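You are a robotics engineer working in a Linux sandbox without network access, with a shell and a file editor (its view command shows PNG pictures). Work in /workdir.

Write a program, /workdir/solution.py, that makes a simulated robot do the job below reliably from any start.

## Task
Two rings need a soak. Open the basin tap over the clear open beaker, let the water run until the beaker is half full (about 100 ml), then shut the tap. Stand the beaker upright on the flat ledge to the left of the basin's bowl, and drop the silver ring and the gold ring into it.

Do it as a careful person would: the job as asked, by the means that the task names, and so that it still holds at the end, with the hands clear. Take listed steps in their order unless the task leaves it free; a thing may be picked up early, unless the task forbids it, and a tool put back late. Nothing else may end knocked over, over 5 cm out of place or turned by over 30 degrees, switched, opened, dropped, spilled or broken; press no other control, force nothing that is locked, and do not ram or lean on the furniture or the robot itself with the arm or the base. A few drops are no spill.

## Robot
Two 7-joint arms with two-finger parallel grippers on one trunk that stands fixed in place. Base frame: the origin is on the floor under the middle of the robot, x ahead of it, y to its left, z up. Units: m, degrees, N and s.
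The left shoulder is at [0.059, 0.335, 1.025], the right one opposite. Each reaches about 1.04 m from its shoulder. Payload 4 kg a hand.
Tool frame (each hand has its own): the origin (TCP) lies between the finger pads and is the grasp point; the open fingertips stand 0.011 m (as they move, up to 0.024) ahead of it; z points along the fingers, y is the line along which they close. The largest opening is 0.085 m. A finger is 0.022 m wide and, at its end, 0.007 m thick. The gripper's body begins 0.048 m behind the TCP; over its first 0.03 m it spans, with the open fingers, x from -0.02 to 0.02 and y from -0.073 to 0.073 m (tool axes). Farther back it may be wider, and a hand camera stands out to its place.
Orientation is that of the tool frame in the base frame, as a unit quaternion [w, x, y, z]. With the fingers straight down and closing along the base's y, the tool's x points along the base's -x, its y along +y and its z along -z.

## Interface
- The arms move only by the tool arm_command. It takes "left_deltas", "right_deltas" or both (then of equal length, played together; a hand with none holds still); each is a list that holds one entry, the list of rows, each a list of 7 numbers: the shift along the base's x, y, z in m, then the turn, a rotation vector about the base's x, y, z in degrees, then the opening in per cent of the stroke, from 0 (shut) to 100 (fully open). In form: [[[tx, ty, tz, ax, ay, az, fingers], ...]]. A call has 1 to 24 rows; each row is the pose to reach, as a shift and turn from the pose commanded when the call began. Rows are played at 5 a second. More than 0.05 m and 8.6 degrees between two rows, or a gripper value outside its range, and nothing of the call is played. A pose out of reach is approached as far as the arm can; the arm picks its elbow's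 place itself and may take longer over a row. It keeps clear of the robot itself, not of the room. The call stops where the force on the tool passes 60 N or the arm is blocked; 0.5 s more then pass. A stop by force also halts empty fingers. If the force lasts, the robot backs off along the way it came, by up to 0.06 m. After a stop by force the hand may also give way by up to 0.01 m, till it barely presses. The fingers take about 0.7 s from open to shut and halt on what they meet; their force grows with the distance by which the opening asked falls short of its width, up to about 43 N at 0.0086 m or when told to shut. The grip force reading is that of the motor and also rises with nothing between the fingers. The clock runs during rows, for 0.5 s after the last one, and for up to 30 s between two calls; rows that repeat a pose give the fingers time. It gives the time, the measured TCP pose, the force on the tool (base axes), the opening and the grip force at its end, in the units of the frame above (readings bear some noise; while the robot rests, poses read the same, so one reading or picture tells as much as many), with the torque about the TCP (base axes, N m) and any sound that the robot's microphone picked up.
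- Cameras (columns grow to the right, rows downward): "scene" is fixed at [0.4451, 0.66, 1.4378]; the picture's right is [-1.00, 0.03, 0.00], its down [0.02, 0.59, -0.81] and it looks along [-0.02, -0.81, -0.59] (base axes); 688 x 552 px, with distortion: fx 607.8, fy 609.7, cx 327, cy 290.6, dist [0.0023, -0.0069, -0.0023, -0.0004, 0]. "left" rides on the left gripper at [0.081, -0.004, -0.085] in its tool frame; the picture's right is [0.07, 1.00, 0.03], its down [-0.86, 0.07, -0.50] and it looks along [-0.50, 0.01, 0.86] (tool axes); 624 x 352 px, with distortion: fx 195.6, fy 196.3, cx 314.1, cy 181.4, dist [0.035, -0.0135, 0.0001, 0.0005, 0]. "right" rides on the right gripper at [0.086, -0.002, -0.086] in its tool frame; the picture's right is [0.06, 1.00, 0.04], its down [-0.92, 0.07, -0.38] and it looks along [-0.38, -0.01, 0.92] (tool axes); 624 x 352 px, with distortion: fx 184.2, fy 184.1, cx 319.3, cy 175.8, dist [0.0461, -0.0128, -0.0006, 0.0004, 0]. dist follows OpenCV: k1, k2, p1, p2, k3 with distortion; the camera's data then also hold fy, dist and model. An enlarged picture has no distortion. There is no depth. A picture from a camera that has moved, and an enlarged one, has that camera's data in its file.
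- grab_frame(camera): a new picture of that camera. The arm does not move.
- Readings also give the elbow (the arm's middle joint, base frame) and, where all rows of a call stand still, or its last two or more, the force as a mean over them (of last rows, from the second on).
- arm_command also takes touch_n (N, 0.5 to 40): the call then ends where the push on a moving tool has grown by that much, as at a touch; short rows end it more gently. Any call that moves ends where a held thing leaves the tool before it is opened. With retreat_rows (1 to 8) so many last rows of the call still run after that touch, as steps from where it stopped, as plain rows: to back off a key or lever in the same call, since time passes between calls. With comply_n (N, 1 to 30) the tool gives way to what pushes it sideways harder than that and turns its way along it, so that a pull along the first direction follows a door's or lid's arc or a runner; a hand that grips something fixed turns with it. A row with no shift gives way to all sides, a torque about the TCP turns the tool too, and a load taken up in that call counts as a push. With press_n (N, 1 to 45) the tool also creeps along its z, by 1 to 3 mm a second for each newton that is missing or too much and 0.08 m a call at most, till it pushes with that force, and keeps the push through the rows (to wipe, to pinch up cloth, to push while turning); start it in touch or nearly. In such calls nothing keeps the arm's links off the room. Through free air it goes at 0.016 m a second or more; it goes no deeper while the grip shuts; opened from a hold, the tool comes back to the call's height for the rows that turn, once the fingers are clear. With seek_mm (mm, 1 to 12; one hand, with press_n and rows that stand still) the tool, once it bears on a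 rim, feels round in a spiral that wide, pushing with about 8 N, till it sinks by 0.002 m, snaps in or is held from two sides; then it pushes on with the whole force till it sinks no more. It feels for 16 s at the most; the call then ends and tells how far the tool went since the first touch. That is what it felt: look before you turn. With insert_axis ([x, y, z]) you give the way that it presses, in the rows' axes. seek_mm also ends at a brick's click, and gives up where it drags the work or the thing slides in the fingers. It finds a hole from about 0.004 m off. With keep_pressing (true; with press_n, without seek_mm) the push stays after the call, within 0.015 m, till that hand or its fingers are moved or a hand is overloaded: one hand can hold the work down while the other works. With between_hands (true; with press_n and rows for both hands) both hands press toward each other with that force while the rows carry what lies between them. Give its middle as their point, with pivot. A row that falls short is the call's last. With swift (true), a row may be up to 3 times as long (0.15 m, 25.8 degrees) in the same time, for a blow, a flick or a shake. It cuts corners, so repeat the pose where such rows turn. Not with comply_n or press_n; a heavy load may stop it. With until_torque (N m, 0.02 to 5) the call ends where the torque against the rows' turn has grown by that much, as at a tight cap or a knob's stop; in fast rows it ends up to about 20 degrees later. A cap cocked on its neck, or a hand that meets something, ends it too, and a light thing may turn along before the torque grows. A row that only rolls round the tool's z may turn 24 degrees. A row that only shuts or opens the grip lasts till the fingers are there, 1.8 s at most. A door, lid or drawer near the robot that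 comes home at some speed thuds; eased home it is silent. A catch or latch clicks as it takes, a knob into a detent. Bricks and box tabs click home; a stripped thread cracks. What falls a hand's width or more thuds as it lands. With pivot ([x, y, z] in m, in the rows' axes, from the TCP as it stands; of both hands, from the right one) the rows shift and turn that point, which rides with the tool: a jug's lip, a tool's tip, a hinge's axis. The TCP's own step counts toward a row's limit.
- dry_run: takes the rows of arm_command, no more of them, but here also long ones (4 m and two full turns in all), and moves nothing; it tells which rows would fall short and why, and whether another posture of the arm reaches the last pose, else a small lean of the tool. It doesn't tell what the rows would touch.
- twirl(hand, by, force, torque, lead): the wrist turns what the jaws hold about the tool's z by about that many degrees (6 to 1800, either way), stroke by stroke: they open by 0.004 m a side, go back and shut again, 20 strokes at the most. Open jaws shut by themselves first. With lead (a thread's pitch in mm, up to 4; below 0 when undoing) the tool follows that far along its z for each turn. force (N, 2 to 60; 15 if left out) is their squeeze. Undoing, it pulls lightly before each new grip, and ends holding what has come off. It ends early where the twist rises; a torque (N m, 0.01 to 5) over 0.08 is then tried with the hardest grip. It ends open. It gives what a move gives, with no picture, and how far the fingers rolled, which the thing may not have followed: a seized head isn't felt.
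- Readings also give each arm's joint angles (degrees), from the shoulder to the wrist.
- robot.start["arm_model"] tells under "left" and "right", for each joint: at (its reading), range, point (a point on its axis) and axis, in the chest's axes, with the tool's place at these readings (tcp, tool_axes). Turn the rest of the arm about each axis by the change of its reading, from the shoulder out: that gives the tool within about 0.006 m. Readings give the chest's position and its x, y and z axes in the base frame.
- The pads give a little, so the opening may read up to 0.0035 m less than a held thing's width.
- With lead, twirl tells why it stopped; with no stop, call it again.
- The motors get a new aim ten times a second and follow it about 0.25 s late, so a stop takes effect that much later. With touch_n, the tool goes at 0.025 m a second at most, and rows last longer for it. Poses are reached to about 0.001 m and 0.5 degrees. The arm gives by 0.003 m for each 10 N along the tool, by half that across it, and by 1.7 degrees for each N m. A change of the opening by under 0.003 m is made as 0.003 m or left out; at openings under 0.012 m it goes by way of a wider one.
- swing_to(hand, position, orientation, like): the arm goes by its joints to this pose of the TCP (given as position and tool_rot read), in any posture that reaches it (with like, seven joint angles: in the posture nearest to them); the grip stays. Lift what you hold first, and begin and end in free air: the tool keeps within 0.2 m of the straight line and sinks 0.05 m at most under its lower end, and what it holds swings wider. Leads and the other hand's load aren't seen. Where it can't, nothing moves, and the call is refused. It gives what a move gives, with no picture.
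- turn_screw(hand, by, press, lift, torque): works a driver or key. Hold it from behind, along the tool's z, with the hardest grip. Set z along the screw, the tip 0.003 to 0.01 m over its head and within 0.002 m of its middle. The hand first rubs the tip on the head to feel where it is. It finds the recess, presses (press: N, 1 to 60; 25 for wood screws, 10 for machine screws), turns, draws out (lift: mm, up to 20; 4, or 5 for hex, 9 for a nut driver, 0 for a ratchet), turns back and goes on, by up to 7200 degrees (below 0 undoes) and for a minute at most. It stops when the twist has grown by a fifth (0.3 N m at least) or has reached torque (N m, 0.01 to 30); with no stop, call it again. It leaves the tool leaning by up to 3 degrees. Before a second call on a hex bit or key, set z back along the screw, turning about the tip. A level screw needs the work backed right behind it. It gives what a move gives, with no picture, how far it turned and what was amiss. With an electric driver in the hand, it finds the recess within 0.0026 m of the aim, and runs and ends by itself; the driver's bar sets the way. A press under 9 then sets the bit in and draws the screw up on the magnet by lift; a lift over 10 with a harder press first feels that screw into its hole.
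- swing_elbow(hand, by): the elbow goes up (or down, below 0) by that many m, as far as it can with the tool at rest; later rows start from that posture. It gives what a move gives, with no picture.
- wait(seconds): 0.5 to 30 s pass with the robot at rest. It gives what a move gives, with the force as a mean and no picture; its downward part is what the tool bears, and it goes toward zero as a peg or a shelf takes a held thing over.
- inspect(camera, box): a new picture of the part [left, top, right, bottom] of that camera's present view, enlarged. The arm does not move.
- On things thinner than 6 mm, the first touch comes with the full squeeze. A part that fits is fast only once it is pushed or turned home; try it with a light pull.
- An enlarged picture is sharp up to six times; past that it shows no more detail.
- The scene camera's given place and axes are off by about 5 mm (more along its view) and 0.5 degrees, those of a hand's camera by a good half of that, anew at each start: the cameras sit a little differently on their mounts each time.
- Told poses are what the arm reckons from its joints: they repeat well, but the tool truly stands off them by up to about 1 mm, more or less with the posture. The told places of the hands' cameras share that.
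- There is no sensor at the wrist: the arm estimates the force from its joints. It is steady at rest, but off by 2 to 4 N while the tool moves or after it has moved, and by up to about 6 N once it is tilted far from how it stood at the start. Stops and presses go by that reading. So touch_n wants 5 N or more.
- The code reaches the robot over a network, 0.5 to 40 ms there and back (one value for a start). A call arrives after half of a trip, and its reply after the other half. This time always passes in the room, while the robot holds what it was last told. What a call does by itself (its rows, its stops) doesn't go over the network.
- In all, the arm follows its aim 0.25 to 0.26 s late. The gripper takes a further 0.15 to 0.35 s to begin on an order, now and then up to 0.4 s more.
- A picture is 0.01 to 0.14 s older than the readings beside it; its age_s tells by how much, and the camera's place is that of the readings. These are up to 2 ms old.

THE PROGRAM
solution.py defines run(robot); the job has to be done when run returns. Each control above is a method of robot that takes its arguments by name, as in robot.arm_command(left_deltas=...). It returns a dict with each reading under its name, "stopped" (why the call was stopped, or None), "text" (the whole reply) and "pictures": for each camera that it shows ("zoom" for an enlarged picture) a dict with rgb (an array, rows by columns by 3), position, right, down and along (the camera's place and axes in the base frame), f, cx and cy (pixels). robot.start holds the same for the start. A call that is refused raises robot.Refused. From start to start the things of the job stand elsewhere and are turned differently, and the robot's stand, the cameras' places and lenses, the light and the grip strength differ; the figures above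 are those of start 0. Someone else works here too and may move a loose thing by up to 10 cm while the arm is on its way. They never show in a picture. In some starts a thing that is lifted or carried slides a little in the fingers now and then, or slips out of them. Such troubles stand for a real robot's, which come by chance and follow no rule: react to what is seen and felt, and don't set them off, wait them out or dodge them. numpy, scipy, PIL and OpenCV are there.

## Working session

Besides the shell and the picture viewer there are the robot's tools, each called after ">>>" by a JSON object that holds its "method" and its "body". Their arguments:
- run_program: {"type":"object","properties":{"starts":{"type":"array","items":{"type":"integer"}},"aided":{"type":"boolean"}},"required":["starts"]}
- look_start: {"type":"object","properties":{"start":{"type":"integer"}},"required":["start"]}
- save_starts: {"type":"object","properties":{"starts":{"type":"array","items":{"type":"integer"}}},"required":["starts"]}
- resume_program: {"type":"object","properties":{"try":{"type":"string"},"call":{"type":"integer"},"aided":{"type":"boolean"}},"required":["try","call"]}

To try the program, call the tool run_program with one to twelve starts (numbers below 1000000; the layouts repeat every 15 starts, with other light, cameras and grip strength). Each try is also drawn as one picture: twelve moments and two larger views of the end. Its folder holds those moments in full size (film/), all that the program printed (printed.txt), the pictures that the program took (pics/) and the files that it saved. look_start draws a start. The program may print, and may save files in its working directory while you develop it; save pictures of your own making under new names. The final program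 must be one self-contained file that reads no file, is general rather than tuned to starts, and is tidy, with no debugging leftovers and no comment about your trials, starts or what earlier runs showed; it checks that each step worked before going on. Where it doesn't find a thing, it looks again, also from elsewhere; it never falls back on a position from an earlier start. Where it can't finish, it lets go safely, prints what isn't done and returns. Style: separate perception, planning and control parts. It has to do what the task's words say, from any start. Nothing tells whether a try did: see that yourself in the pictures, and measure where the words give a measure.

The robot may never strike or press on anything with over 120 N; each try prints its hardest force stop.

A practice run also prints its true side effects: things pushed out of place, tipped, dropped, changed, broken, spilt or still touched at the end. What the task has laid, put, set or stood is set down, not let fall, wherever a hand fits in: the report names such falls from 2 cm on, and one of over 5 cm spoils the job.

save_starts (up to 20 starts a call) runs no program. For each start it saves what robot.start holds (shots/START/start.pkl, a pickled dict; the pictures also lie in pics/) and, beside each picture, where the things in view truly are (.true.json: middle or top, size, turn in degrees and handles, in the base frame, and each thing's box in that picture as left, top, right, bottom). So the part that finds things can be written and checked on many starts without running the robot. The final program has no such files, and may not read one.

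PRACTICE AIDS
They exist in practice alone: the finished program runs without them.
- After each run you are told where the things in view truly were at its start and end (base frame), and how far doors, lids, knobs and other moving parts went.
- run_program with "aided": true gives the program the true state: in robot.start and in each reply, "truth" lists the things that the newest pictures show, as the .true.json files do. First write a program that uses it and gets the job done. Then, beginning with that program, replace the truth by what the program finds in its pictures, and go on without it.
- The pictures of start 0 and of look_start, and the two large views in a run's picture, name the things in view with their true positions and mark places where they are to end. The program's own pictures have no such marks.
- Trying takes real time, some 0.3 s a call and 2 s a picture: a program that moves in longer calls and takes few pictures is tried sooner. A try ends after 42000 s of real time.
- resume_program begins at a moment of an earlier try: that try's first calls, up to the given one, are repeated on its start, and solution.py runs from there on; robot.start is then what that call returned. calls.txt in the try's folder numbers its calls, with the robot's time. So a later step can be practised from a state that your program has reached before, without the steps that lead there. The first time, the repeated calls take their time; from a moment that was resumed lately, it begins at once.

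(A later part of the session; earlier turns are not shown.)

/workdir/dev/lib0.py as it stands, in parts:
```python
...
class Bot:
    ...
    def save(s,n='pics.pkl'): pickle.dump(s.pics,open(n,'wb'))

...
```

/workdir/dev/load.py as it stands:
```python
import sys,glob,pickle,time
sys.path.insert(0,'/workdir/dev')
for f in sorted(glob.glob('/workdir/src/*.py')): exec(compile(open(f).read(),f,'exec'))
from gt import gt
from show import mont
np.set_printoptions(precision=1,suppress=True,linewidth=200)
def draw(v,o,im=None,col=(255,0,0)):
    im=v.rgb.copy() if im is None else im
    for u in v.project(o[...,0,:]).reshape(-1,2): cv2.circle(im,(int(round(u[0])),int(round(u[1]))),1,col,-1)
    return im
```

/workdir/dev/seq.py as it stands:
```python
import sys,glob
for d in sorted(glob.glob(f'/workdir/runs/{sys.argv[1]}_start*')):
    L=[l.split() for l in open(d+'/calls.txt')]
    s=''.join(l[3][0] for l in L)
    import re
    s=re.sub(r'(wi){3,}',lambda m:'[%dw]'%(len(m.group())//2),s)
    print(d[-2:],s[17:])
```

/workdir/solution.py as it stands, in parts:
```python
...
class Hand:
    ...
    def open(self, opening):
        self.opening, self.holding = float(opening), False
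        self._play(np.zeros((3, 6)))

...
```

View /workdir/dev/m2.png

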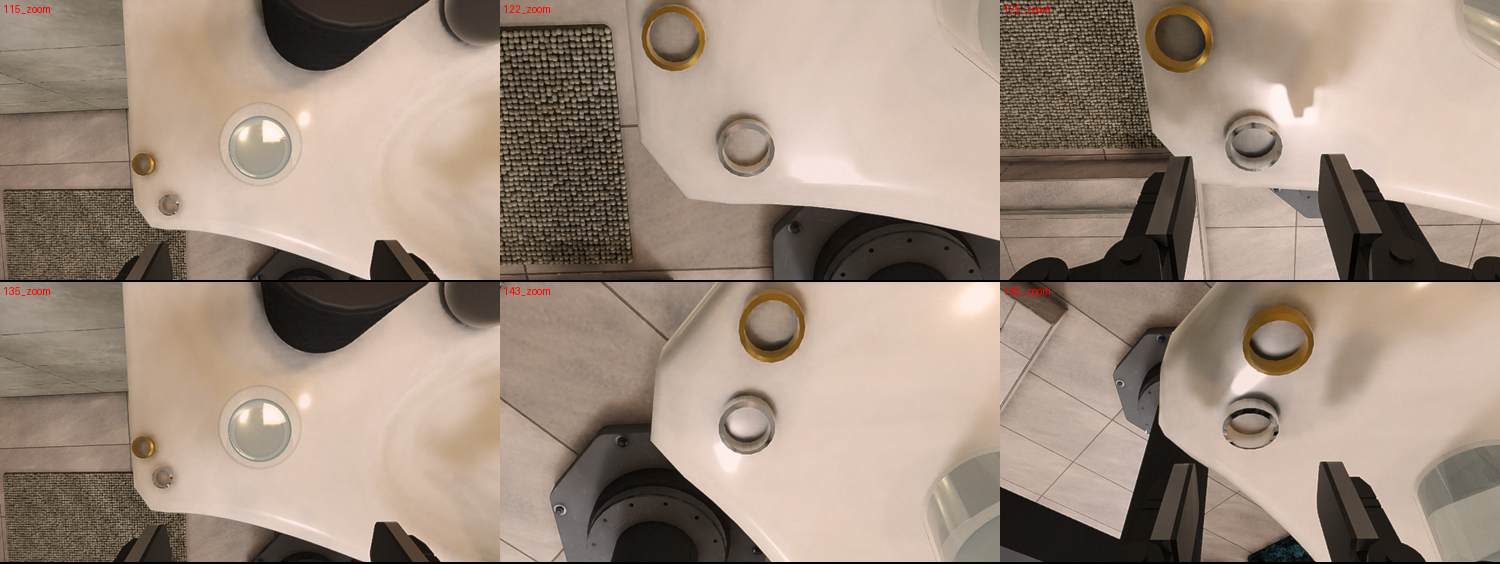

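>>> {"method": "run_program", "body": {"starts": [1003,2018,3029,40000,51234,60007,71113,88888,123456,314159,777770,900001]}}

```text
start 1003: the program ran to its end; ended at 203 s after 141 calls; force stops 0; side effects: none; picture: runs/017_start1003/film.png
truly, at the start (base frame, m): refill beaker middle [0.604, -0.001, 0.875], turned -64.0 degrees; basin left ledge top [0.616, 0.092, 0.835], turned -96.0 degrees; silver ring middle [0.574, 0.083, 0.839], turned 43.0 degrees; gold ring middle [0.63, 0.189, 0.839], turned -117.0 degrees; basin tap middle [0.714, -0.309, 0.94], turned to -0.0 degrees (shut 0.0, open 28.0); black tub lid middle [0.735, -0.07, 0.951], turned -119.0 degrees; tooth mug middle [0.738, -0.223, 0.888], turned -96.0 degrees; basin tap heat control middle [0.743, -0.326, 0.921], turned to -24.0 degrees (shut -45.0, open 45.0); ribbed black tub middle [0.735, -0.07, 0.89], turned -119.0 degrees
truly, at the end (base frame, m): refill beaker middle [0.646, 0.087, 0.875], turned -63.0 degrees; basin left ledge top [0.616, 0.092, 0.835], turned -96.0 degrees; gold ring middle [0.646, 0.089, 0.843], turned -103.0 degrees; basin tap middle [0.714, -0.309, 0.94], turned to -0.0 degrees (shut 0.0, open 28.0); tooth mug middle [0.738, -0.223, 0.888], turned -96.0 degrees; black tub lid middle [0.735, -0.07, 0.951], turned -119.0 degrees; ribbed black tub middle [0.735, -0.07, 0.89], turned -119.0 degrees; basin tap heat control middle [0.743, -0.326, 0.921], turned to -23.4 degrees (shut -45.0, open 45.0); basin plug middle [0.726, -0.389, 0.846], turned -49.0 degrees; hanging caddy middle [0.827, 0.325, 1.219], turned -96.0 degrees; soap dispenser pump middle [0.718, -0.518, 0.997], slid to -0.0 (shut 0.0, open 0.013); soap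 dispenser middle [0.717, -0.53, 0.906], turned 179.0 degrees
truly, parts that move: basin tap turns from 0 (shut) to 28 (open) degrees: -0 at the start, -0 to 4.3 on the way, -0 at the end; basin tap heat control turns from -45 (shut) to 45 (open) degrees: -24 at the start, -24 to -23.2 on the way, -23.4 at the end; soap dispenser pump slides from 0 (shut) to 13 (open) mm: -0 at the start, -0 to -0 on the way, -0 at the end

start 2018: the program ran to its end; ended at 229 s after 164 calls; force stops 0; side effects: none; picture: runs/017_start2018/film.png
truly, at the start (base frame, m): refill beaker middle [0.562, 0.086, 0.874], turned -171.0 degrees; basin left ledge top [0.585, 0.191, 0.834], turned -90.0 degrees; silver ring middle [0.531, 0.272, 0.838], turned -71.0 degrees; gold ring middle [0.576, 0.298, 0.838], turned 11.0 degrees; black tub lid middle [0.722, 0.107, 0.95], turned -36.0 degrees; hanging caddy middle [0.769, 0.446, 1.217], turned -90.0 degrees; basin tap middle [0.726, -0.197, 0.939], turned to -0.0 degrees (shut 0.0, open 28.0)
truly, at the end (base frame, m): refill beaker middle [0.589, 0.172, 0.874], turned -110.0 degrees; basin left ledge top [0.585, 0.191, 0.834], turned -90.0 degrees; gold ring middle [0.581, 0.172, 0.847], turned 8.0 degrees; tooth mug middle [0.721, -0.053, 0.886], turned -120.0 degrees; basin tap middle [0.726, -0.197, 0.939], turned to -0.0 degrees (shut 0.0, open 28.0); basin tap heat control middle [0.757, -0.211, 0.92], turned to -24.2 degrees (shut -45.0, open 45.0); black tub lid middle [0.722, 0.107, 0.95], turned -36.0 degrees; ribbed black tub middle [0.722, 0.107, 0.888], turned -36.0 degrees; basin plug middle [0.745, -0.284, 0.845], turned -41.0 degrees; hanging caddy middle [0.769, 0.446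, 1.217], turned -90.0 degrees; soap dispenser pump middle [0.747, -0.402, 0.996], slid to -0.0 (shut 0.0, open 0.013); soap dispenser middle [0.752, -0.412, 0.904], turned -155.0 degrees
truly, parts that move: basin tap turns from 0 (shut) to 28 (open) degrees: -0 at the start, -0 to 2.7 on the way, -0 at the end; basin tap heat control turns from -45 (shut) to 45 (open) degrees: -24 at the start, -24.3 to -24 on the way, -24.2 at the end; soap dispenser pump slides from 0 (shut) to 13 (open) mm: -0 at the start, -0 to -0 on the way, -0 at the end

start 3029: the program ran to its end; ended at 219 s after 153 calls; force stops 0; side effects: none; picture: runs/017_start3029/film.png
truly, at the start (base frame, m): refill beaker middle [0.559, 0.196, 0.861], turned -146.0 degrees; basin left ledge top [0.544, 0.222, 0.821], turned -84.0 degrees; silver ring middle [0.51, 0.278, 0.825], turned -159.0 degrees; gold ring middle [0.565, 0.282, 0.825], turned 66.0 degrees; basin tap middle [0.723, -0.15, 0.926], turned to -0.0 degrees (shut 0.0, open 28.0); basin tap heat control middle [0.756, -0.161, 0.907], turned to -24.0 degrees (shut -45.0, open 45.0); tooth mug middle [0.728, 0.042, 0.873], turned -28.0 degrees; black tub lid middle [0.687, 0.217, 0.937], turned -98.0 degrees; soap dispenser pump middle [0.771, -0.296, 0.983], slid to -0.0 (shut 0.0, open 0.013); hanging caddy middle [0.702, 0.494, 1.204], turned -84.0 degrees; basin plug middle [0.752, -0.219, 0.832], turned -72.0 degrees
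truly, at the end (base frame, m): refill beaker middle [0.567, 0.163, 0.861], turned -147.0 degrees; basin left ledge top [0.544, 0.222, 0.821], turned -84.0 degrees; gold ring middle [0.57, 0.154, 0.835], turned 42.0 degrees; basin tap middle [0.723, -0.15, 0.926], turned to -0.0 degrees (shut 0.0, open 28.0); tooth mug middle [0.728, 0.042, 0.873], turned -28.0 degrees; basin tap heat control middle [0.756, -0.161, 0.907], turned to -23.9 degrees (shut -45.0, open 45.0); black tub lid middle [0.687, 0.217, 0.937], turned -98.0 degrees; basin plug middle [0.752, -0.219, 0.832], turned -72.0 degrees; ribbed black tub middle [0.687, 0.217, 0.875], turned -98.0 degrees; soap dispenser pump middle [0.771, -0.296, 0.983], slid to -0.0 (shut 0.0, open 0.013); soap dispenser middle [0.772, -0.307, 0.891], turned -176.0 degrees; hanging caddy middle [0.702, 0.494, 1.204], turned -84.0 degrees
truly, parts that move: basin tap turns from 0 (shut) to 28 (open) degrees: -0 at the start, -0 to 3 on the way, -0 at the end; basin tap heat control turns from -45 (shut) to 45 (open) degrees: -24 at the start, -24 to -23.8 on the way, -23.9 at the end; soap dispenser pump slides from 0 (shut) to 13 (open) mm: -0 at the start, -0 to -0 on the way, -0 at the end

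start 40000: the program ran to its end; ended at 269 s after 185 calls; force stops 0; side effects: none; picture: runs/017_start40000/film.png
truly, at the start (base frame, m): refill beaker middle [0.584, 0.075, 0.876], turned -148.0 degrees; basin left ledge top [0.583, 0.163, 0.836], turned -94.0 degrees; silver ring middle [0.572, 0.248, 0.84], turned 84.0 degrees; gold ring middle [0.635, 0.263, 0.84], turned 41.0 degrees; black tub lid middle [0.709, 0.05, 0.952], turned -137.0 degrees; ribbed black tub middle [0.709, 0.05, 0.89], turned -137.0 degrees; basin tap middle [0.699, -0.233, 0.941], turned to -0.0 degrees (shut 0.0, open 28.0); hanging caddy middle [0.783, 0.406, 1.219], turned -94.0 degrees
truly, at the end (base frame, m): refill beaker middle [0.549, 0.106, 0.876], turned -128.0 degrees; basin left ledge top [0.583, 0.163, 0.836], turned -94.0 degrees; gold ring middle [0.555, 0.117, 0.844], turned -84.0 degrees; basin tap middle [0.699, -0.233, 0.941], turned to -0.0 degrees (shut 0.0, open 28.0); tooth mug middle [0.748, -0.14, 0.888], turned -114.0 degrees; black tub lid middle [0.709, 0.05, 0.952], turned -137.0 degrees; basin tap heat control middle [0.73, -0.249, 0.922], turned to -24.1 degrees (shut -45.0, open 45.0); ribbed black tub middle [0.709, 0.05, 0.89], turned -137.0 degrees; basin plug middle [0.705, -0.304, 0.847], turned -63.0 degrees; hanging caddy middle [0.783, 0.406, 1.219], turned -94.0 degrees
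truly, parts that move: basin tap turns from 0 (shut) to 28 (open) degrees: -0 at the start, -0 to 3.6 on the way, -0 at the end; basin tap heat control turns from -45 (shut) to 45 (open) degrees: -24 at the start, -24.2 to -23.8 on the way, -24.1 at the end; soap dispenser pump slides from 0 (shut) to 13 (open) mm: -0 at the start, -0 to -0 on the way, -0 at the end

start 51234: the program ran to its end; ended at 224 s after 162 calls; force stops 0; side effects: none; picture: runs/017_start51234/film.png
truly, at the start (base frame, m): refill beaker middle [0.52, 0.127, 0.861], turned 21.0 degrees; basin left ledge top [0.523, 0.198, 0.821], turned -84.0 degrees; silver ring middle [0.473, 0.285, 0.825], turned -167.0 degrees; gold ring middle [0.526, 0.248, 0.825], turned -135.0 degrees; hanging caddy middle [0.68, 0.471, 1.204], turned -84.0 degrees; black tub lid middle [0.673, 0.179, 0.937], turned -39.0 degrees; basin tap middle [0.705, -0.173, 0.926], turned to -0.0 degrees (shut 0.0, open 28.0); ribbed black tub middle [0.673, 0.179, 0.875], turned -39.0 degrees
truly, at the end (base frame, m): refill beaker middle [0.528, 0.157, 0.861], turned 73.0 degrees; basin left ledge top [0.523, 0.198, 0.821], turned -84.0 degrees; gold ring middle [0.528, 0.158, 0.837], turned -148.0 degrees; basin tap middle [0.705, -0.173, 0.926], turned to -0.0 degrees (shut 0.0, open 28.0); tooth mug middle [0.739, -0.091, 0.873], turned -29.0 degrees; basin tap heat control middle [0.738, -0.183, 0.907], turned to -24.1 degrees (shut -45.0, open 45.0); black tub lid middle [0.673, 0.179, 0.937], turned -39.0 degrees; basin plug middle [0.74, -0.252, 0.832], turned -48.0 degrees; ribbed black tub middle [0.673, 0.179, 0.875], turned -39.0 degrees; hanging caddy middle [0.68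, 0.471, 1.204], turned -84.0 degrees; soap dispenser pump middle [0.735, -0.399, 0.983], slid to -0.0 (shut 0.0, open 0.013); soap dispenser middle [0.74, -0.41, 0.891], turned -157.0 degrees
truly, parts that move: basin tap turns from 0 (shut) to 28 (open) degrees: -0 at the start, -0 to 3.4 on the way, -0 at the end; basin tap heat control turns from -45 (shut) to 45 (open) degrees: -24 at the start, -24.2 to -23.9 on the way, -24.1 at the end; soap dispenser pump slides from 0 (shut) to 13 (open) mm: -0 at the start, -0 to -0 on the way, -0 at the end

start 60007: the program ran to its end; ended at 206 s after 142 calls; force stops 0; side effects: none; picture: runs/017_start60007/film.png
truly, at the start (base frame, m): refill beaker middle [0.53, 0.013, 0.865], turned 119.0 degrees; basin left ledge top [0.572, 0.12, 0.825], turned -93.0 degrees; silver ring middle [0.498, 0.099, 0.829], turned 106.0 degrees; gold ring middle [0.552, 0.154, 0.829], turned 65.0 degrees; basin tap middle [0.69, -0.275, 0.93], turned to -0.0 degrees (shut 0.0, open 28.0); black tub lid middle [0.703, -0.04, 0.941], turned -64.0 degrees; basin tap heat control middle [0.721, -0.291, 0.911], turned to -24.0 degrees (shut -45.0, open 45.0); soap dispenser pump middle [0.723, -0.428, 0.987], slid to -0.0 (shut 0.0, open 0.013); tooth mug middle [0.737, -0.203, 0.878], turned -94.0 degrees; ribbed black tub middle [0.703, -0.04, 0.879], turned -64.0 degrees
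truly, at the end (base frame, m): refill beaker middle [0.597, 0.058, 0.865], turned 100.0 degrees; basin left ledge top [0.572, 0.12, 0.825], turned -93.0 degrees; gold ring middle [0.596, 0.048, 0.84], turned 49.0 degrees; basin tap middle [0.69, -0.275, 0.93], turned to -0.0 degrees (shut 0.0, open 28.0); black tub lid middle [0.703, -0.04, 0.941], turned -64.0 degrees; ribbed black tub middle [0.703, -0.04, 0.879], turned -64.0 degrees; tooth mug middle [0.737, -0.203, 0.878], turned -94.0 degrees; basin tap heat control middle [0.721, -0.291, 0.911], turned to -24.4 degrees (shut -45.0, open 45.0); basin plug middle [0.698, -0.349, 0.836], turned -137.0 degrees; soap dispenser pump middle [0.723, -0.428, 0.987], slid to -0.0 (shut 0.0, open 0.013); soap dispenser middle [0.728, -0.438, 0.896], turned -152.0 degrees
truly, parts that move: basin tap turns from 0 (shut) to 28 (open) degrees: -0 at the start, -0 to 4.2 on the way, -0 at the end; basin tap heat control turns from -45 (shut) to 45 (open) degrees: -24 at the start, -24.4 to -24 on the way, -24.4 at the end; soap dispenser pump slides from 0 (shut) to 13 (open) mm: -0 at the start, -0 to -0 on the way, -0 at the end

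start 71113: the program ran to its end; ended at 265 s after 195 calls; force stops 0; side effects: none; picture: runs/017_start71113/film.png
truly, at the start (base frame, m): refill beaker middle [0.604, -0.001, 0.875], turned -64.0 degrees; basin left ledge top [0.616, 0.092, 0.835], turned -96.0 degrees; silver ring middle [0.574, 0.083, 0.839], turned 43.0 degrees; gold ring middle [0.63, 0.189, 0.839], turned -117.0 degrees; black tub lid middle [0.735, -0.07, 0.951], turned -119.0 degrees; hanging caddy middle [0.827, 0.325, 1.219], turned -96.0 degrees; ribbed black tub middle [0.735, -0.07, 0.89], turned -119.0 degrees
truly, at the end (base frame, m): refill beaker middle [0.599, 0.091, 0.875], turned -64.0 degrees; basin left ledge top [0.616, 0.092, 0.835], turned -96.0 degrees; gold ring middle [0.595, 0.101, 0.843], turned 151.0 degrees; basin tap middle [0.714, -0.309, 0.94], turned to -0.0 degrees (shut 0.0, open 28.0); tooth mug middle [0.738, -0.223, 0.888], turned -96.0 degrees; black tub lid middle [0.735, -0.07, 0.951], turned -119.0 degrees; ribbed black tub middle [0.735, -0.07, 0.89], turned -119.0 degrees; basin tap heat control middle [0.743, -0.326, 0.921], turned to -24.5 degrees (shut -45.0, open 45.0); basin plug middle [0.726, -0.389, 0.846], turned -49.0 degrees; hanging caddy middle [0.827, 0.325, 1.219], turned -96.0 degrees; soap dispenser pump middle [0.717, -0.519, 0.997], slid to -0.0 (shut 0.0, open 0.013); soap dispenser middle [0.717, -0.53, 0.906], turned 179.0 degrees
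truly, parts that move: basin tap turns from 0 (shut) to 28 (open) degrees: -0 at the start, -0 to 3.2 on the way, -0 at the end; basin tap heat control turns from -45 (shut) to 45 (open) degrees: -24 at the start, -25 to -24 on the way, -24.5 at the end; soap dispenser pump slides from 0 (shut) to 13 (open) mm: -0 at the start, -0 to -0 on the way, -0 at the end

start 88888: the program ran to its end; ended at 214 s after 156 calls; force stops 0; side effects: none; picture: runs/017_start88888/film.png
truly, at the start (base frame, m): refill beaker middle [0.604, -0.001, 0.875], turned -64.0 degrees; basin left ledge top [0.616, 0.092, 0.835], turned -96.0 degrees; silver ring middle [0.574, 0.083, 0.839], turned 43.0 degrees; gold ring middle [0.63, 0.189, 0.839], turned -117.0 degrees; basin tap middle [0.714, -0.309, 0.94], turned to -0.0 degrees (shut 0.0, open 28.0); black tub lid middle [0.735, -0.07, 0.951], turned -119.0 degrees; tooth mug middle [0.738, -0.223, 0.888], turned -96.0 degrees; basin tap heat control middle [0.743, -0.326, 0.921], turned to -24.0 degrees (shut -45.0, open 45.0); ribbed black tub middle [0.735, -0.07, 0.89], turned -119.0 degrees
truly, at the end (base frame, m): refill beaker middle [0.646, 0.089, 0.875], turned -60.0 degrees; basin left ledge top [0.616, 0.092, 0.835], turned -96.0 degrees; gold ring middle [0.658, 0.09, 0.843], turned -74.0 degrees; basin tap middle [0.714, -0.309, 0.94], turned to -0.0 degrees (shut 0.0, open 28.0); tooth mug middle [0.738, -0.223, 0.888], turned -96.0 degrees; black tub lid middle [0.735, -0.07, 0.951], turned -119.0 degrees; ribbed black tub middle [0.735, -0.07, 0.89], turned -119.0 degrees; basin tap heat control middle [0.743, -0.326, 0.921], turned to -24.2 degrees (shut -45.0, open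 45.0); basin plug middle [0.726, -0.389, 0.846], turned -49.0 degrees; hanging caddy middle [0.827, 0.325, 1.219], turned -96.0 degrees; soap dispenser pump middle [0.718, -0.518, 0.997], slid to -0.0 (shut 0.0, open 0.013); soap dispenser middle [0.717, -0.53, 0.906], turned 179.0 degrees
truly, parts that move: basin tap turns from 0 (shut) to 28 (open) degrees: -0 at the start, -0 to 2.8 on the way, -0 at the end; basin tap heat control turns from -45 (shut) to 45 (open) degrees: -24 at the start, -24.6 to -24 on the way, -24.2 at the end; soap dispenser pump slides from 0 (shut) to 13 (open) mm: -0 at the start, -0 to -0 on the way, -0 at the end

start 123456: the program ran to its end; ended at 213 s after 154 calls; force stops 0; side effects: none; picture: runs/017_start123456/film.png
truly, at the start (base frame, m): refill beaker middle [0.613, 0.032, 0.867], turned -58.0 degrees; basin left ledge top [0.597, 0.11, 0.827], turned -94.0 degrees; silver ring middle [0.53, 0.167, 0.831], turned 10.0 degrees; gold ring middle [0.609, 0.195, 0.831], turned -86.0 degrees; basin tap middle [0.708, -0.287, 0.932], turned to -0.0 degrees (shut 0.0, open 28.0); basin tap heat control middle [0.738, -0.304, 0.913], turned to -24.0 degrees (shut -45.0, open 45.0); soap dispenser pump middle [0.729, -0.46, 0.989], slid to -0.0 (shut 0.0, open 0.013); tooth mug middle [0.736, -0.14, 0.88], turned -81.0 degrees; black tub lid middle [0.745, 0.056, 0.943], turned -85.0 degrees
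truly, at the end (base frame, m): refill beaker middle [0.596, 0.09, 0.867], turned -58.0 degrees; basin left ledge top [0.597, 0.11, 0.827], turned -94.0 degrees; gold ring middle [0.594, 0.088, 0.843], turned -95.0 degrees; basin tap middle [0.707, -0.288, 0.932], turned to -0.0 degrees (shut 0.0, open 28.0); tooth mug middle [0.736, -0.14, 0.88], turned -81.0 degrees; basin tap heat control middle [0.738, -0.304, 0.913], turned to -23.2 degrees (shut -45.0, open 45.0); basin plug middle [0.716, -0.357, 0.838], turned -54.0 degrees; black tub lid middle [0.745, 0.056, 0.943], turned -85.0 degrees; ribbed black tub middle [0.745, 0.056, 0.882], turned -85.0 degrees; hanging caddy middle [0.8, 0.35, 1.211], turned -94.0 degrees; soap dispenser pump middle [0.729, -0.46, 0.989], slid to -0.0 (shut 0.0, open 0.013); soap dispenser middle [0.734, -0.47, 0.898], turned -149.0 degrees
truly, parts that move: basin tap turns from 0 (shut) to 28 (open) degrees: -0 at the start, -0 to 3.5 on the way, -0 at the end; basin tap heat control turns from -45 (shut) to 45 (open) degrees: -24 at the start, -24 to -23 on the way, -23.2 at the end; soap dispenser pump slides from 0 (shut) to 13 (open) mm: -0 at the start, -0 to -0 on the way, -0 at the end

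start 314159: the program ran to its end; ended at 216 s after 150 calls; force stops 0; side effects: none; picture: runs/017_start314159/film.png
truly, at the start (base frame, m): refill beaker middle [0.559, 0.196, 0.861], turned -146.0 degrees; basin left ledge top [0.544, 0.222, 0.821], turned -84.0 degrees; silver ring middle [0.51, 0.278, 0.825], turned -159.0 degrees; gold ring middle [0.565, 0.282, 0.825], turned 66.0 degrees; black tub lid middle [0.687, 0.217, 0.937], turned -98.0 degrees; hanging caddy middle [0.702, 0.494, 1.204], turned -84.0 degrees; ribbed black tub middle [0.687, 0.217, 0.875], turned -98.0 degrees; basin tap middle [0.723, -0.15, 0.926], turned to -0.0 degrees (shut 0.0, open 28.0); tooth mug middle [0.728, 0.042, 0.873], turned -28.0 degrees; basin tap heat control middle [0.756, -0.161, 0.907], turned to -24.0 degrees (shut -45.0, open 45.0)
truly, at the end (base frame, m): refill beaker middle [0.564, 0.163, 0.861], turned -153.0 degrees; basin left ledge top [0.544, 0.222, 0.821], turned -84.0 degrees; gold ring middle [0.568, 0.158, 0.834], turned 14.0 degrees; basin tap middle [0.723, -0.15, 0.926], turned to -0.0 degrees (shut 0.0, open 28.0); tooth mug middle [0.728, 0.042, 0.873], turned -28.0 degrees; basin tap heat control middle [0.756, -0.161, 0.907], turned to -24.1 degrees (shut -45.0, open 45.0); basin plug middle [0.752, -0.219, 0.832], turned -72.0 degrees; black tub lid middle [0.687, 0.217, 0.937], turned -98.0 degrees; ribbed black tub middle [0.687, 0.217, 0.875], turned -98.0 degrees; soap dispenser pump middle [0.771, -0.296, 0.983], slid to -0.0 (shut 0.0, open 0.013); soap dispenser middle [0.772, -0.307, 0.891], turned -176.0 degrees; hanging caddy middle [0.702, 0.494, 1.204], turned -84.0 degrees
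truly, parts that move: basin tap turns from 0 (shut) to 28 (open) degrees: -0 at the start, -0 to 3.3 on the way, -0 at the end; basin tap heat control turns from -45 (shut) to 45 (open) degrees: -24 at the start, -24.1 to -23.8 on the way, -24.1 at the end; soap dispenser pump slides from 0 (shut) to 13 (open) mm: -0 at the start, -0 to -0 on the way, -0 at the end

start 777770: the program ran to its end; ended at 256 s after 187 calls; force stops 0; side effects: none; picture: runs/017_start777770/film.png
truly, at the start (base frame, m): refill beaker middle [0.581, 0.052, 0.865], turned -150.0 degrees; basin left ledge top [0.622, 0.111, 0.825], turned -95.0 degrees; silver ring middle [0.558, 0.183, 0.829], turned 109.0 degrees; gold ring middle [0.684, 0.183, 0.829], turned -144.0 degrees
truly, at the end (base frame, m): refill beaker middle [0.619, 0.069, 0.865], turned -152.0 degrees; basin left ledge top [0.622, 0.111, 0.825], turned -95.0 degrees; gold ring middle [0.603, 0.074, 0.84], turned -99.0 degrees; basin tap middle [0.726, -0.289, 0.93], turned to -0.0 degrees (shut 0.0, open 28.0); tooth mug middle [0.752, -0.147, 0.877], turned -61.0 degrees; basin tap heat control middle [0.755, -0.306, 0.911], turned to -24.2 degrees (shut -45.0, open 45.0); basin plug middle [0.734, -0.358, 0.836], turned -114.0 degrees; black tub lid middle [0.758, 0.042, 0.941], turned -84.0 degrees; ribbed black tub middle [0.758, 0.042, 0.879], turned -84.0 degrees; hanging caddy middle [0.829, 0.347, 1.208], turned -95.0 degrees
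truly, parts that move: basin tap turns from 0 (shut) to 28 (open) degrees: -0 at the start, -0 to 2.9 on the way, -0 at the end; basin tap heat control turns from -45 (shut) to 45 (open) degrees: -24 at the start, -24.2 to -23.6 on the way, -24.2 at the end; soap dispenser pump slides from 0 (shut) to 13 (open) mm: -0 at the start, -0 to -0 on the way, -0 at the end

start 900001: the program ran to its end; ended at 208 s after 151 calls; force stops 0; side effects: none; picture: runs/017_start900001/film.png
truly, at the start (base frame, m): refill beaker middle [0.592, 0.13, 0.879], turned 11.0 degrees; basin left ledge top [0.592, 0.215, 0.839], turned -85.0 degrees; silver ring middle [0.555, 0.263, 0.843], turned -53.0 degrees; gold ring middle [0.638, 0.291, 0.843], turned -79.0 degrees
truly, at the end (base frame, m): refill beaker middle [0.613, 0.156, 0.879], turned 15.0 degrees; basin left ledge top [0.592, 0.215, 0.839], turned -85.0 degrees; gold ring middle [0.601, 0.153, 0.847], turned -53.0 degrees; tooth mug middle [0.765, -0.043, 0.892], turned -118.0 degrees; basin tap middle [0.769, -0.157, 0.944], turned to -0.0 degrees (shut 0.0, open 28.0); basin tap heat control middle [0.802, -0.168, 0.925], turned to -24.1 degrees (shut -45.0, open 45.0); black tub lid middle [0.754, 0.108, 0.955], turned -69.0 degrees; ribbed black tub middle [0.754, 0.108, 0.893], turned -69.0 degrees; basin plug middle [0.805, -0.236, 0.85], turned -143.0 degrees; hanging caddy middle [0.751, 0.486, 1.222], turned -85.0 degrees; soap dispenser middle [0.822, -0.322, 0.91], turned 156.0 degrees
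truly, parts that move: basin tap turns from 0 (shut) to 28 (open) degrees: -0 at the start, -0 to 3.1 on the way, -0 at the end; basin tap heat control turns from -45 (shut) to 45 (open) degrees: -24 at the start, -24.2 to -23.8 on the way, -24.1 at the end; soap dispenser pump slides from 0 (shut) to 13 (open) mm: -0 at the start, -0 to -0 on the way, -0 at the end
```

```bash
cd /workdir && python dev/verify.py 017; sed -i 's/print(d\[-2:\]/print(d.split("start")[1]/' dev/seq.py; python dev/seq.py 017; for s in 40000 71113 777770; do echo $s; ls runs/017_start$s/pics/*zoom.png | tail -34 | xargs -n1 basename | cut -c1-3 | tr '\n' ' '; echo; done; cat runs/017_start*/printed.txt | head
```

```text
start1003 score 0.90 level 51.0 mm = 54% of capacity 48 zooms 
start2018 score 0.81 level 47.8 mm = 49% of capacity 58 zooms 
start3029 score 0.71 level 48.8 mm = 50% of capacity 54 zooms 
start40000 score 0.92 level 48.8 mm = 50% of capacity 64 zooms 
start51234 score 0.96 level 48.5 mm = 50% of capacity 57 zooms 
start60007 score 0.93 level 51.3 mm = 54% of capacity 48 zooms 
start71113 score 0.82 level 51.5 mm = 54% of capacity 69 zooms 
start88888 score 0.83 level 48.3 mm = 50% of capacity 55 zooms 
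start123456 score 0.79 level 50.0 mm = 52% of capacity 53 zooms 
start314159 score 0.80 level 47.5 mm = 48% of capacity 52 zooms 
start777770 score 0.93 level 49.8 mm = 52% of capacity 63 zooms 
start900001 score 0.86 level 50.0 mm = 52% of capacity 53 zooms 
1003 aaiaiaiaaaiaiaiaiaiiaiaaaaa[7w]aiawiaaaaaiaiaiaiaiaaaaaaiaiaiggaaiaiaaaaaaiaiiaaaiaaaiaiggaaiaiaaaaaaiaiiaaaiaaaai
123456 aaiaiaiaaaiaiaiaiaiiaiaaaaa[5w]a[7w]aiawiaaaaaiaiaiaaiaiaaaaaaiaiaiggaaiaiaaaaaaiaiiaaaiaaaiaiggaaiaiaaaaaaaiaiiaaaiaaaai
2018 aaiaiaaiaiaiaaaiaiaaiaiaiiaiaaaaa[15w]aiawiaaaaaiaiaiaaiaiaaaaaaiaiaiggaaiaiaaaaaaiaiiaaaiaaaiaiggaaiaiaaaaaaiaiiaaaiaaaai
3029 aaiaiaiaaaiaiaiaiaiiaiaaaaa[13w]aiawiaaaaaiaiaiaiaiaaaaaaiaiaiggaaiaiaaaaaaiaiiaaaiaaaiaiggaaiaiaaaaaaiaiiaaaiaaaai
314159 aaiaiaaiaiaiaaaiaiaiaiaiiaiaaaaa[9w]aiawiaaaaaiaiaiaiaiaaaaaaiaiaiggaaiaiaaaaaaiaiiaaaiaaaiaiggaaiaiaaaaaaiaiiaaaiaaaai
40000 aaiaiaiaaaiaiaiaiaiiaiaaaaa[8w]aiawiaaaaaiaiaiaiaiaaaaaaiaiaiggaaiaiaaaiaiaaiaiaiaaaaiaiiiaiaiaaaaaaiaiggaaiaiaaaaaaiaiiaaaiaaaiaiggaaiaiaaaaaaiaiiaaaiaaaai
51234 aaiaiaaiaiaiaaaiaiaaiaiaiiaiaaaaa[4w]a[10w]aiawiaaaaaiaiaiaiaiaaaaaaiaiaiggaaiaiaaaaaaiaiiaaaiaaaiaiggaaiaiaaaaaaiaiiaaaiaaaai
60007 aaiaiaiaaaiaiaiaiaiiaiaaaaa[7w]aiawiaaaaaiaiaiaiaiaaaaaaiaiaiggaaiaiaaaaaaiaiiaaaiaaaiaiggaaiaiaaaaaaaiaiiaaaiaaaai
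71113 aaiaiaiaaaaiaiaiaiaiiaiaaaaa[13w]aiawiaaaaiaiaiaiaiaaaaaaiaiaiggaaiaiaaaaaaiaiiaaaiaaaiaiggaaiaiaaaiaiaaiaiaiaaaaiaiiiaiaiaaaaaaiaiggaaiaiaaaaaaiaiiaaaiaaaai
777770 aaiaiaiaaaaiaiaiaiaiiaiaaaaa[14w]aiawiaaaaaiaiaiaiaiaaaaaaiaiaiggaaiaiaaaaaaaaiaiggaaiaiaaaaaaiaiiaaaiaaaiaiggaaiaiaaaiaiggaaiaiaaaaaaiaiiaaaiaaaai
88888 aaiaiaiaaaiaiaiaiaiiaiaaaaa[14w]aiawiaaaaaiaiaiaiaiaaaaaaiaiaiggaaiaiaaaaaaaiaiiaaaiaaaiaiggaaiaiaaaaaaiaiiaaaiaaaai
900001 aaiaiaiaaaiaiaiaiaiiaiaaaaa[12w]aiawiaaaaaiaiaiaiaiaaaaaaiaiaiggaaiaiaaaaaaiaiiaaaiaaaiaiggaaiaiaaaaaaiaiiaaaiaaaai
40000
096 104 107 109 114 117 121 124 127 129 132 137 139 140 141 144 146 154 156 162 164 172 174 175 180 184 186 192 194 202 204 205 210 215 
71113
107 115 117 120 125 127 135 138 139 143 148 150 155 157 162 164 167 170 172 177 180 181 182 184 186 194 196 202 204 212 214 215 219 225 
777770
086 089 092 100 102 105 107 110 118 120 123 128 130 141 143 149 151 159 161 162 167 171 173 179 181 186 188 193 195 203 205 206 211 216 
```

View /workdir/dev/m.png

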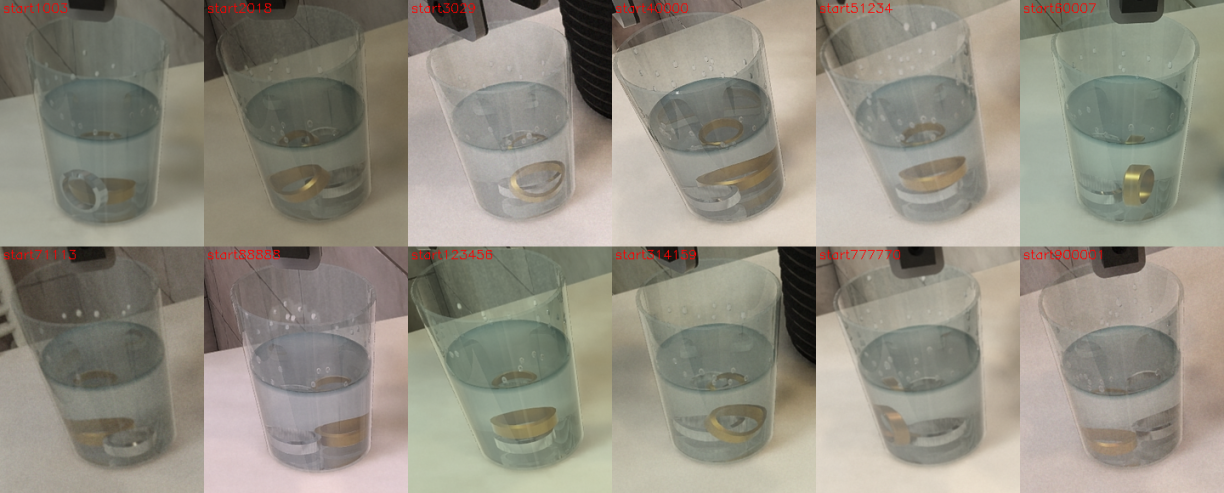

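```bash
cd /workdir && sed -n 104,122p runs/017_start777770/calls.txt | tr '\n' ';'; python - <<'E'
from PIL import Image, ImageDraw
rows=[('40000',['107','117','121','154']),('71113',['148','157','162','194']),('777770',['120','130','141','186'])]
W,H=400,226
M=Image.new('RGB',(W*4,H*3))
for r,(s,ns) in enumerate(rows):
    for c,n in enumerate(ns):
        im=Image.open(f'runs/017_start{s}/pics/{n}_zoom.png').convert('RGB'); im.thumbnail((W,W))
        ImageDraw.Draw(im).text((3,3),s+' '+n,fill=(255,0,0))
        M.paste(im,(c*W,r*H))
M.save('dev/m2.png')
E
echo; cmp solution.py runs/017_start1003/solution.py && echo same; grep -n "open(\"\|open('\|truth\|pickle\|imwrite\|start [0-9]" solution.py; grep -n "print(" solution.py; python -m pyflakes solution.py 2>&1 | head -3
```

```text
104 150.9 s grab_frame;105 150.9 s grab_frame;106 153.1 s arm_command;107 154.5 s arm_command;108 154.5 s inspect;109 157.3 s arm_command;110 157.3 s inspect;111 158.3 s arm_command;112 161.7 s arm_command;113 162.4 s arm_command;114 164.8 s arm_command;115 166.5 s arm_command;116 168.6 s arm_command;117 170.7 s arm_command;118 172.2 s arm_command;119 172.2 s inspect;120 174.0 s arm_command;121 174.0 s inspect;122 174.6 s grab_frame;
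same
897:                print(f"Going on, although {trouble}.")
908:                print(f"While letting go: {trouble}.")
1261:        print(f"Stopping, because {trouble}.")
1265:            print(f"Not done: {words}.")
python3.13: No module named pyflakes
```

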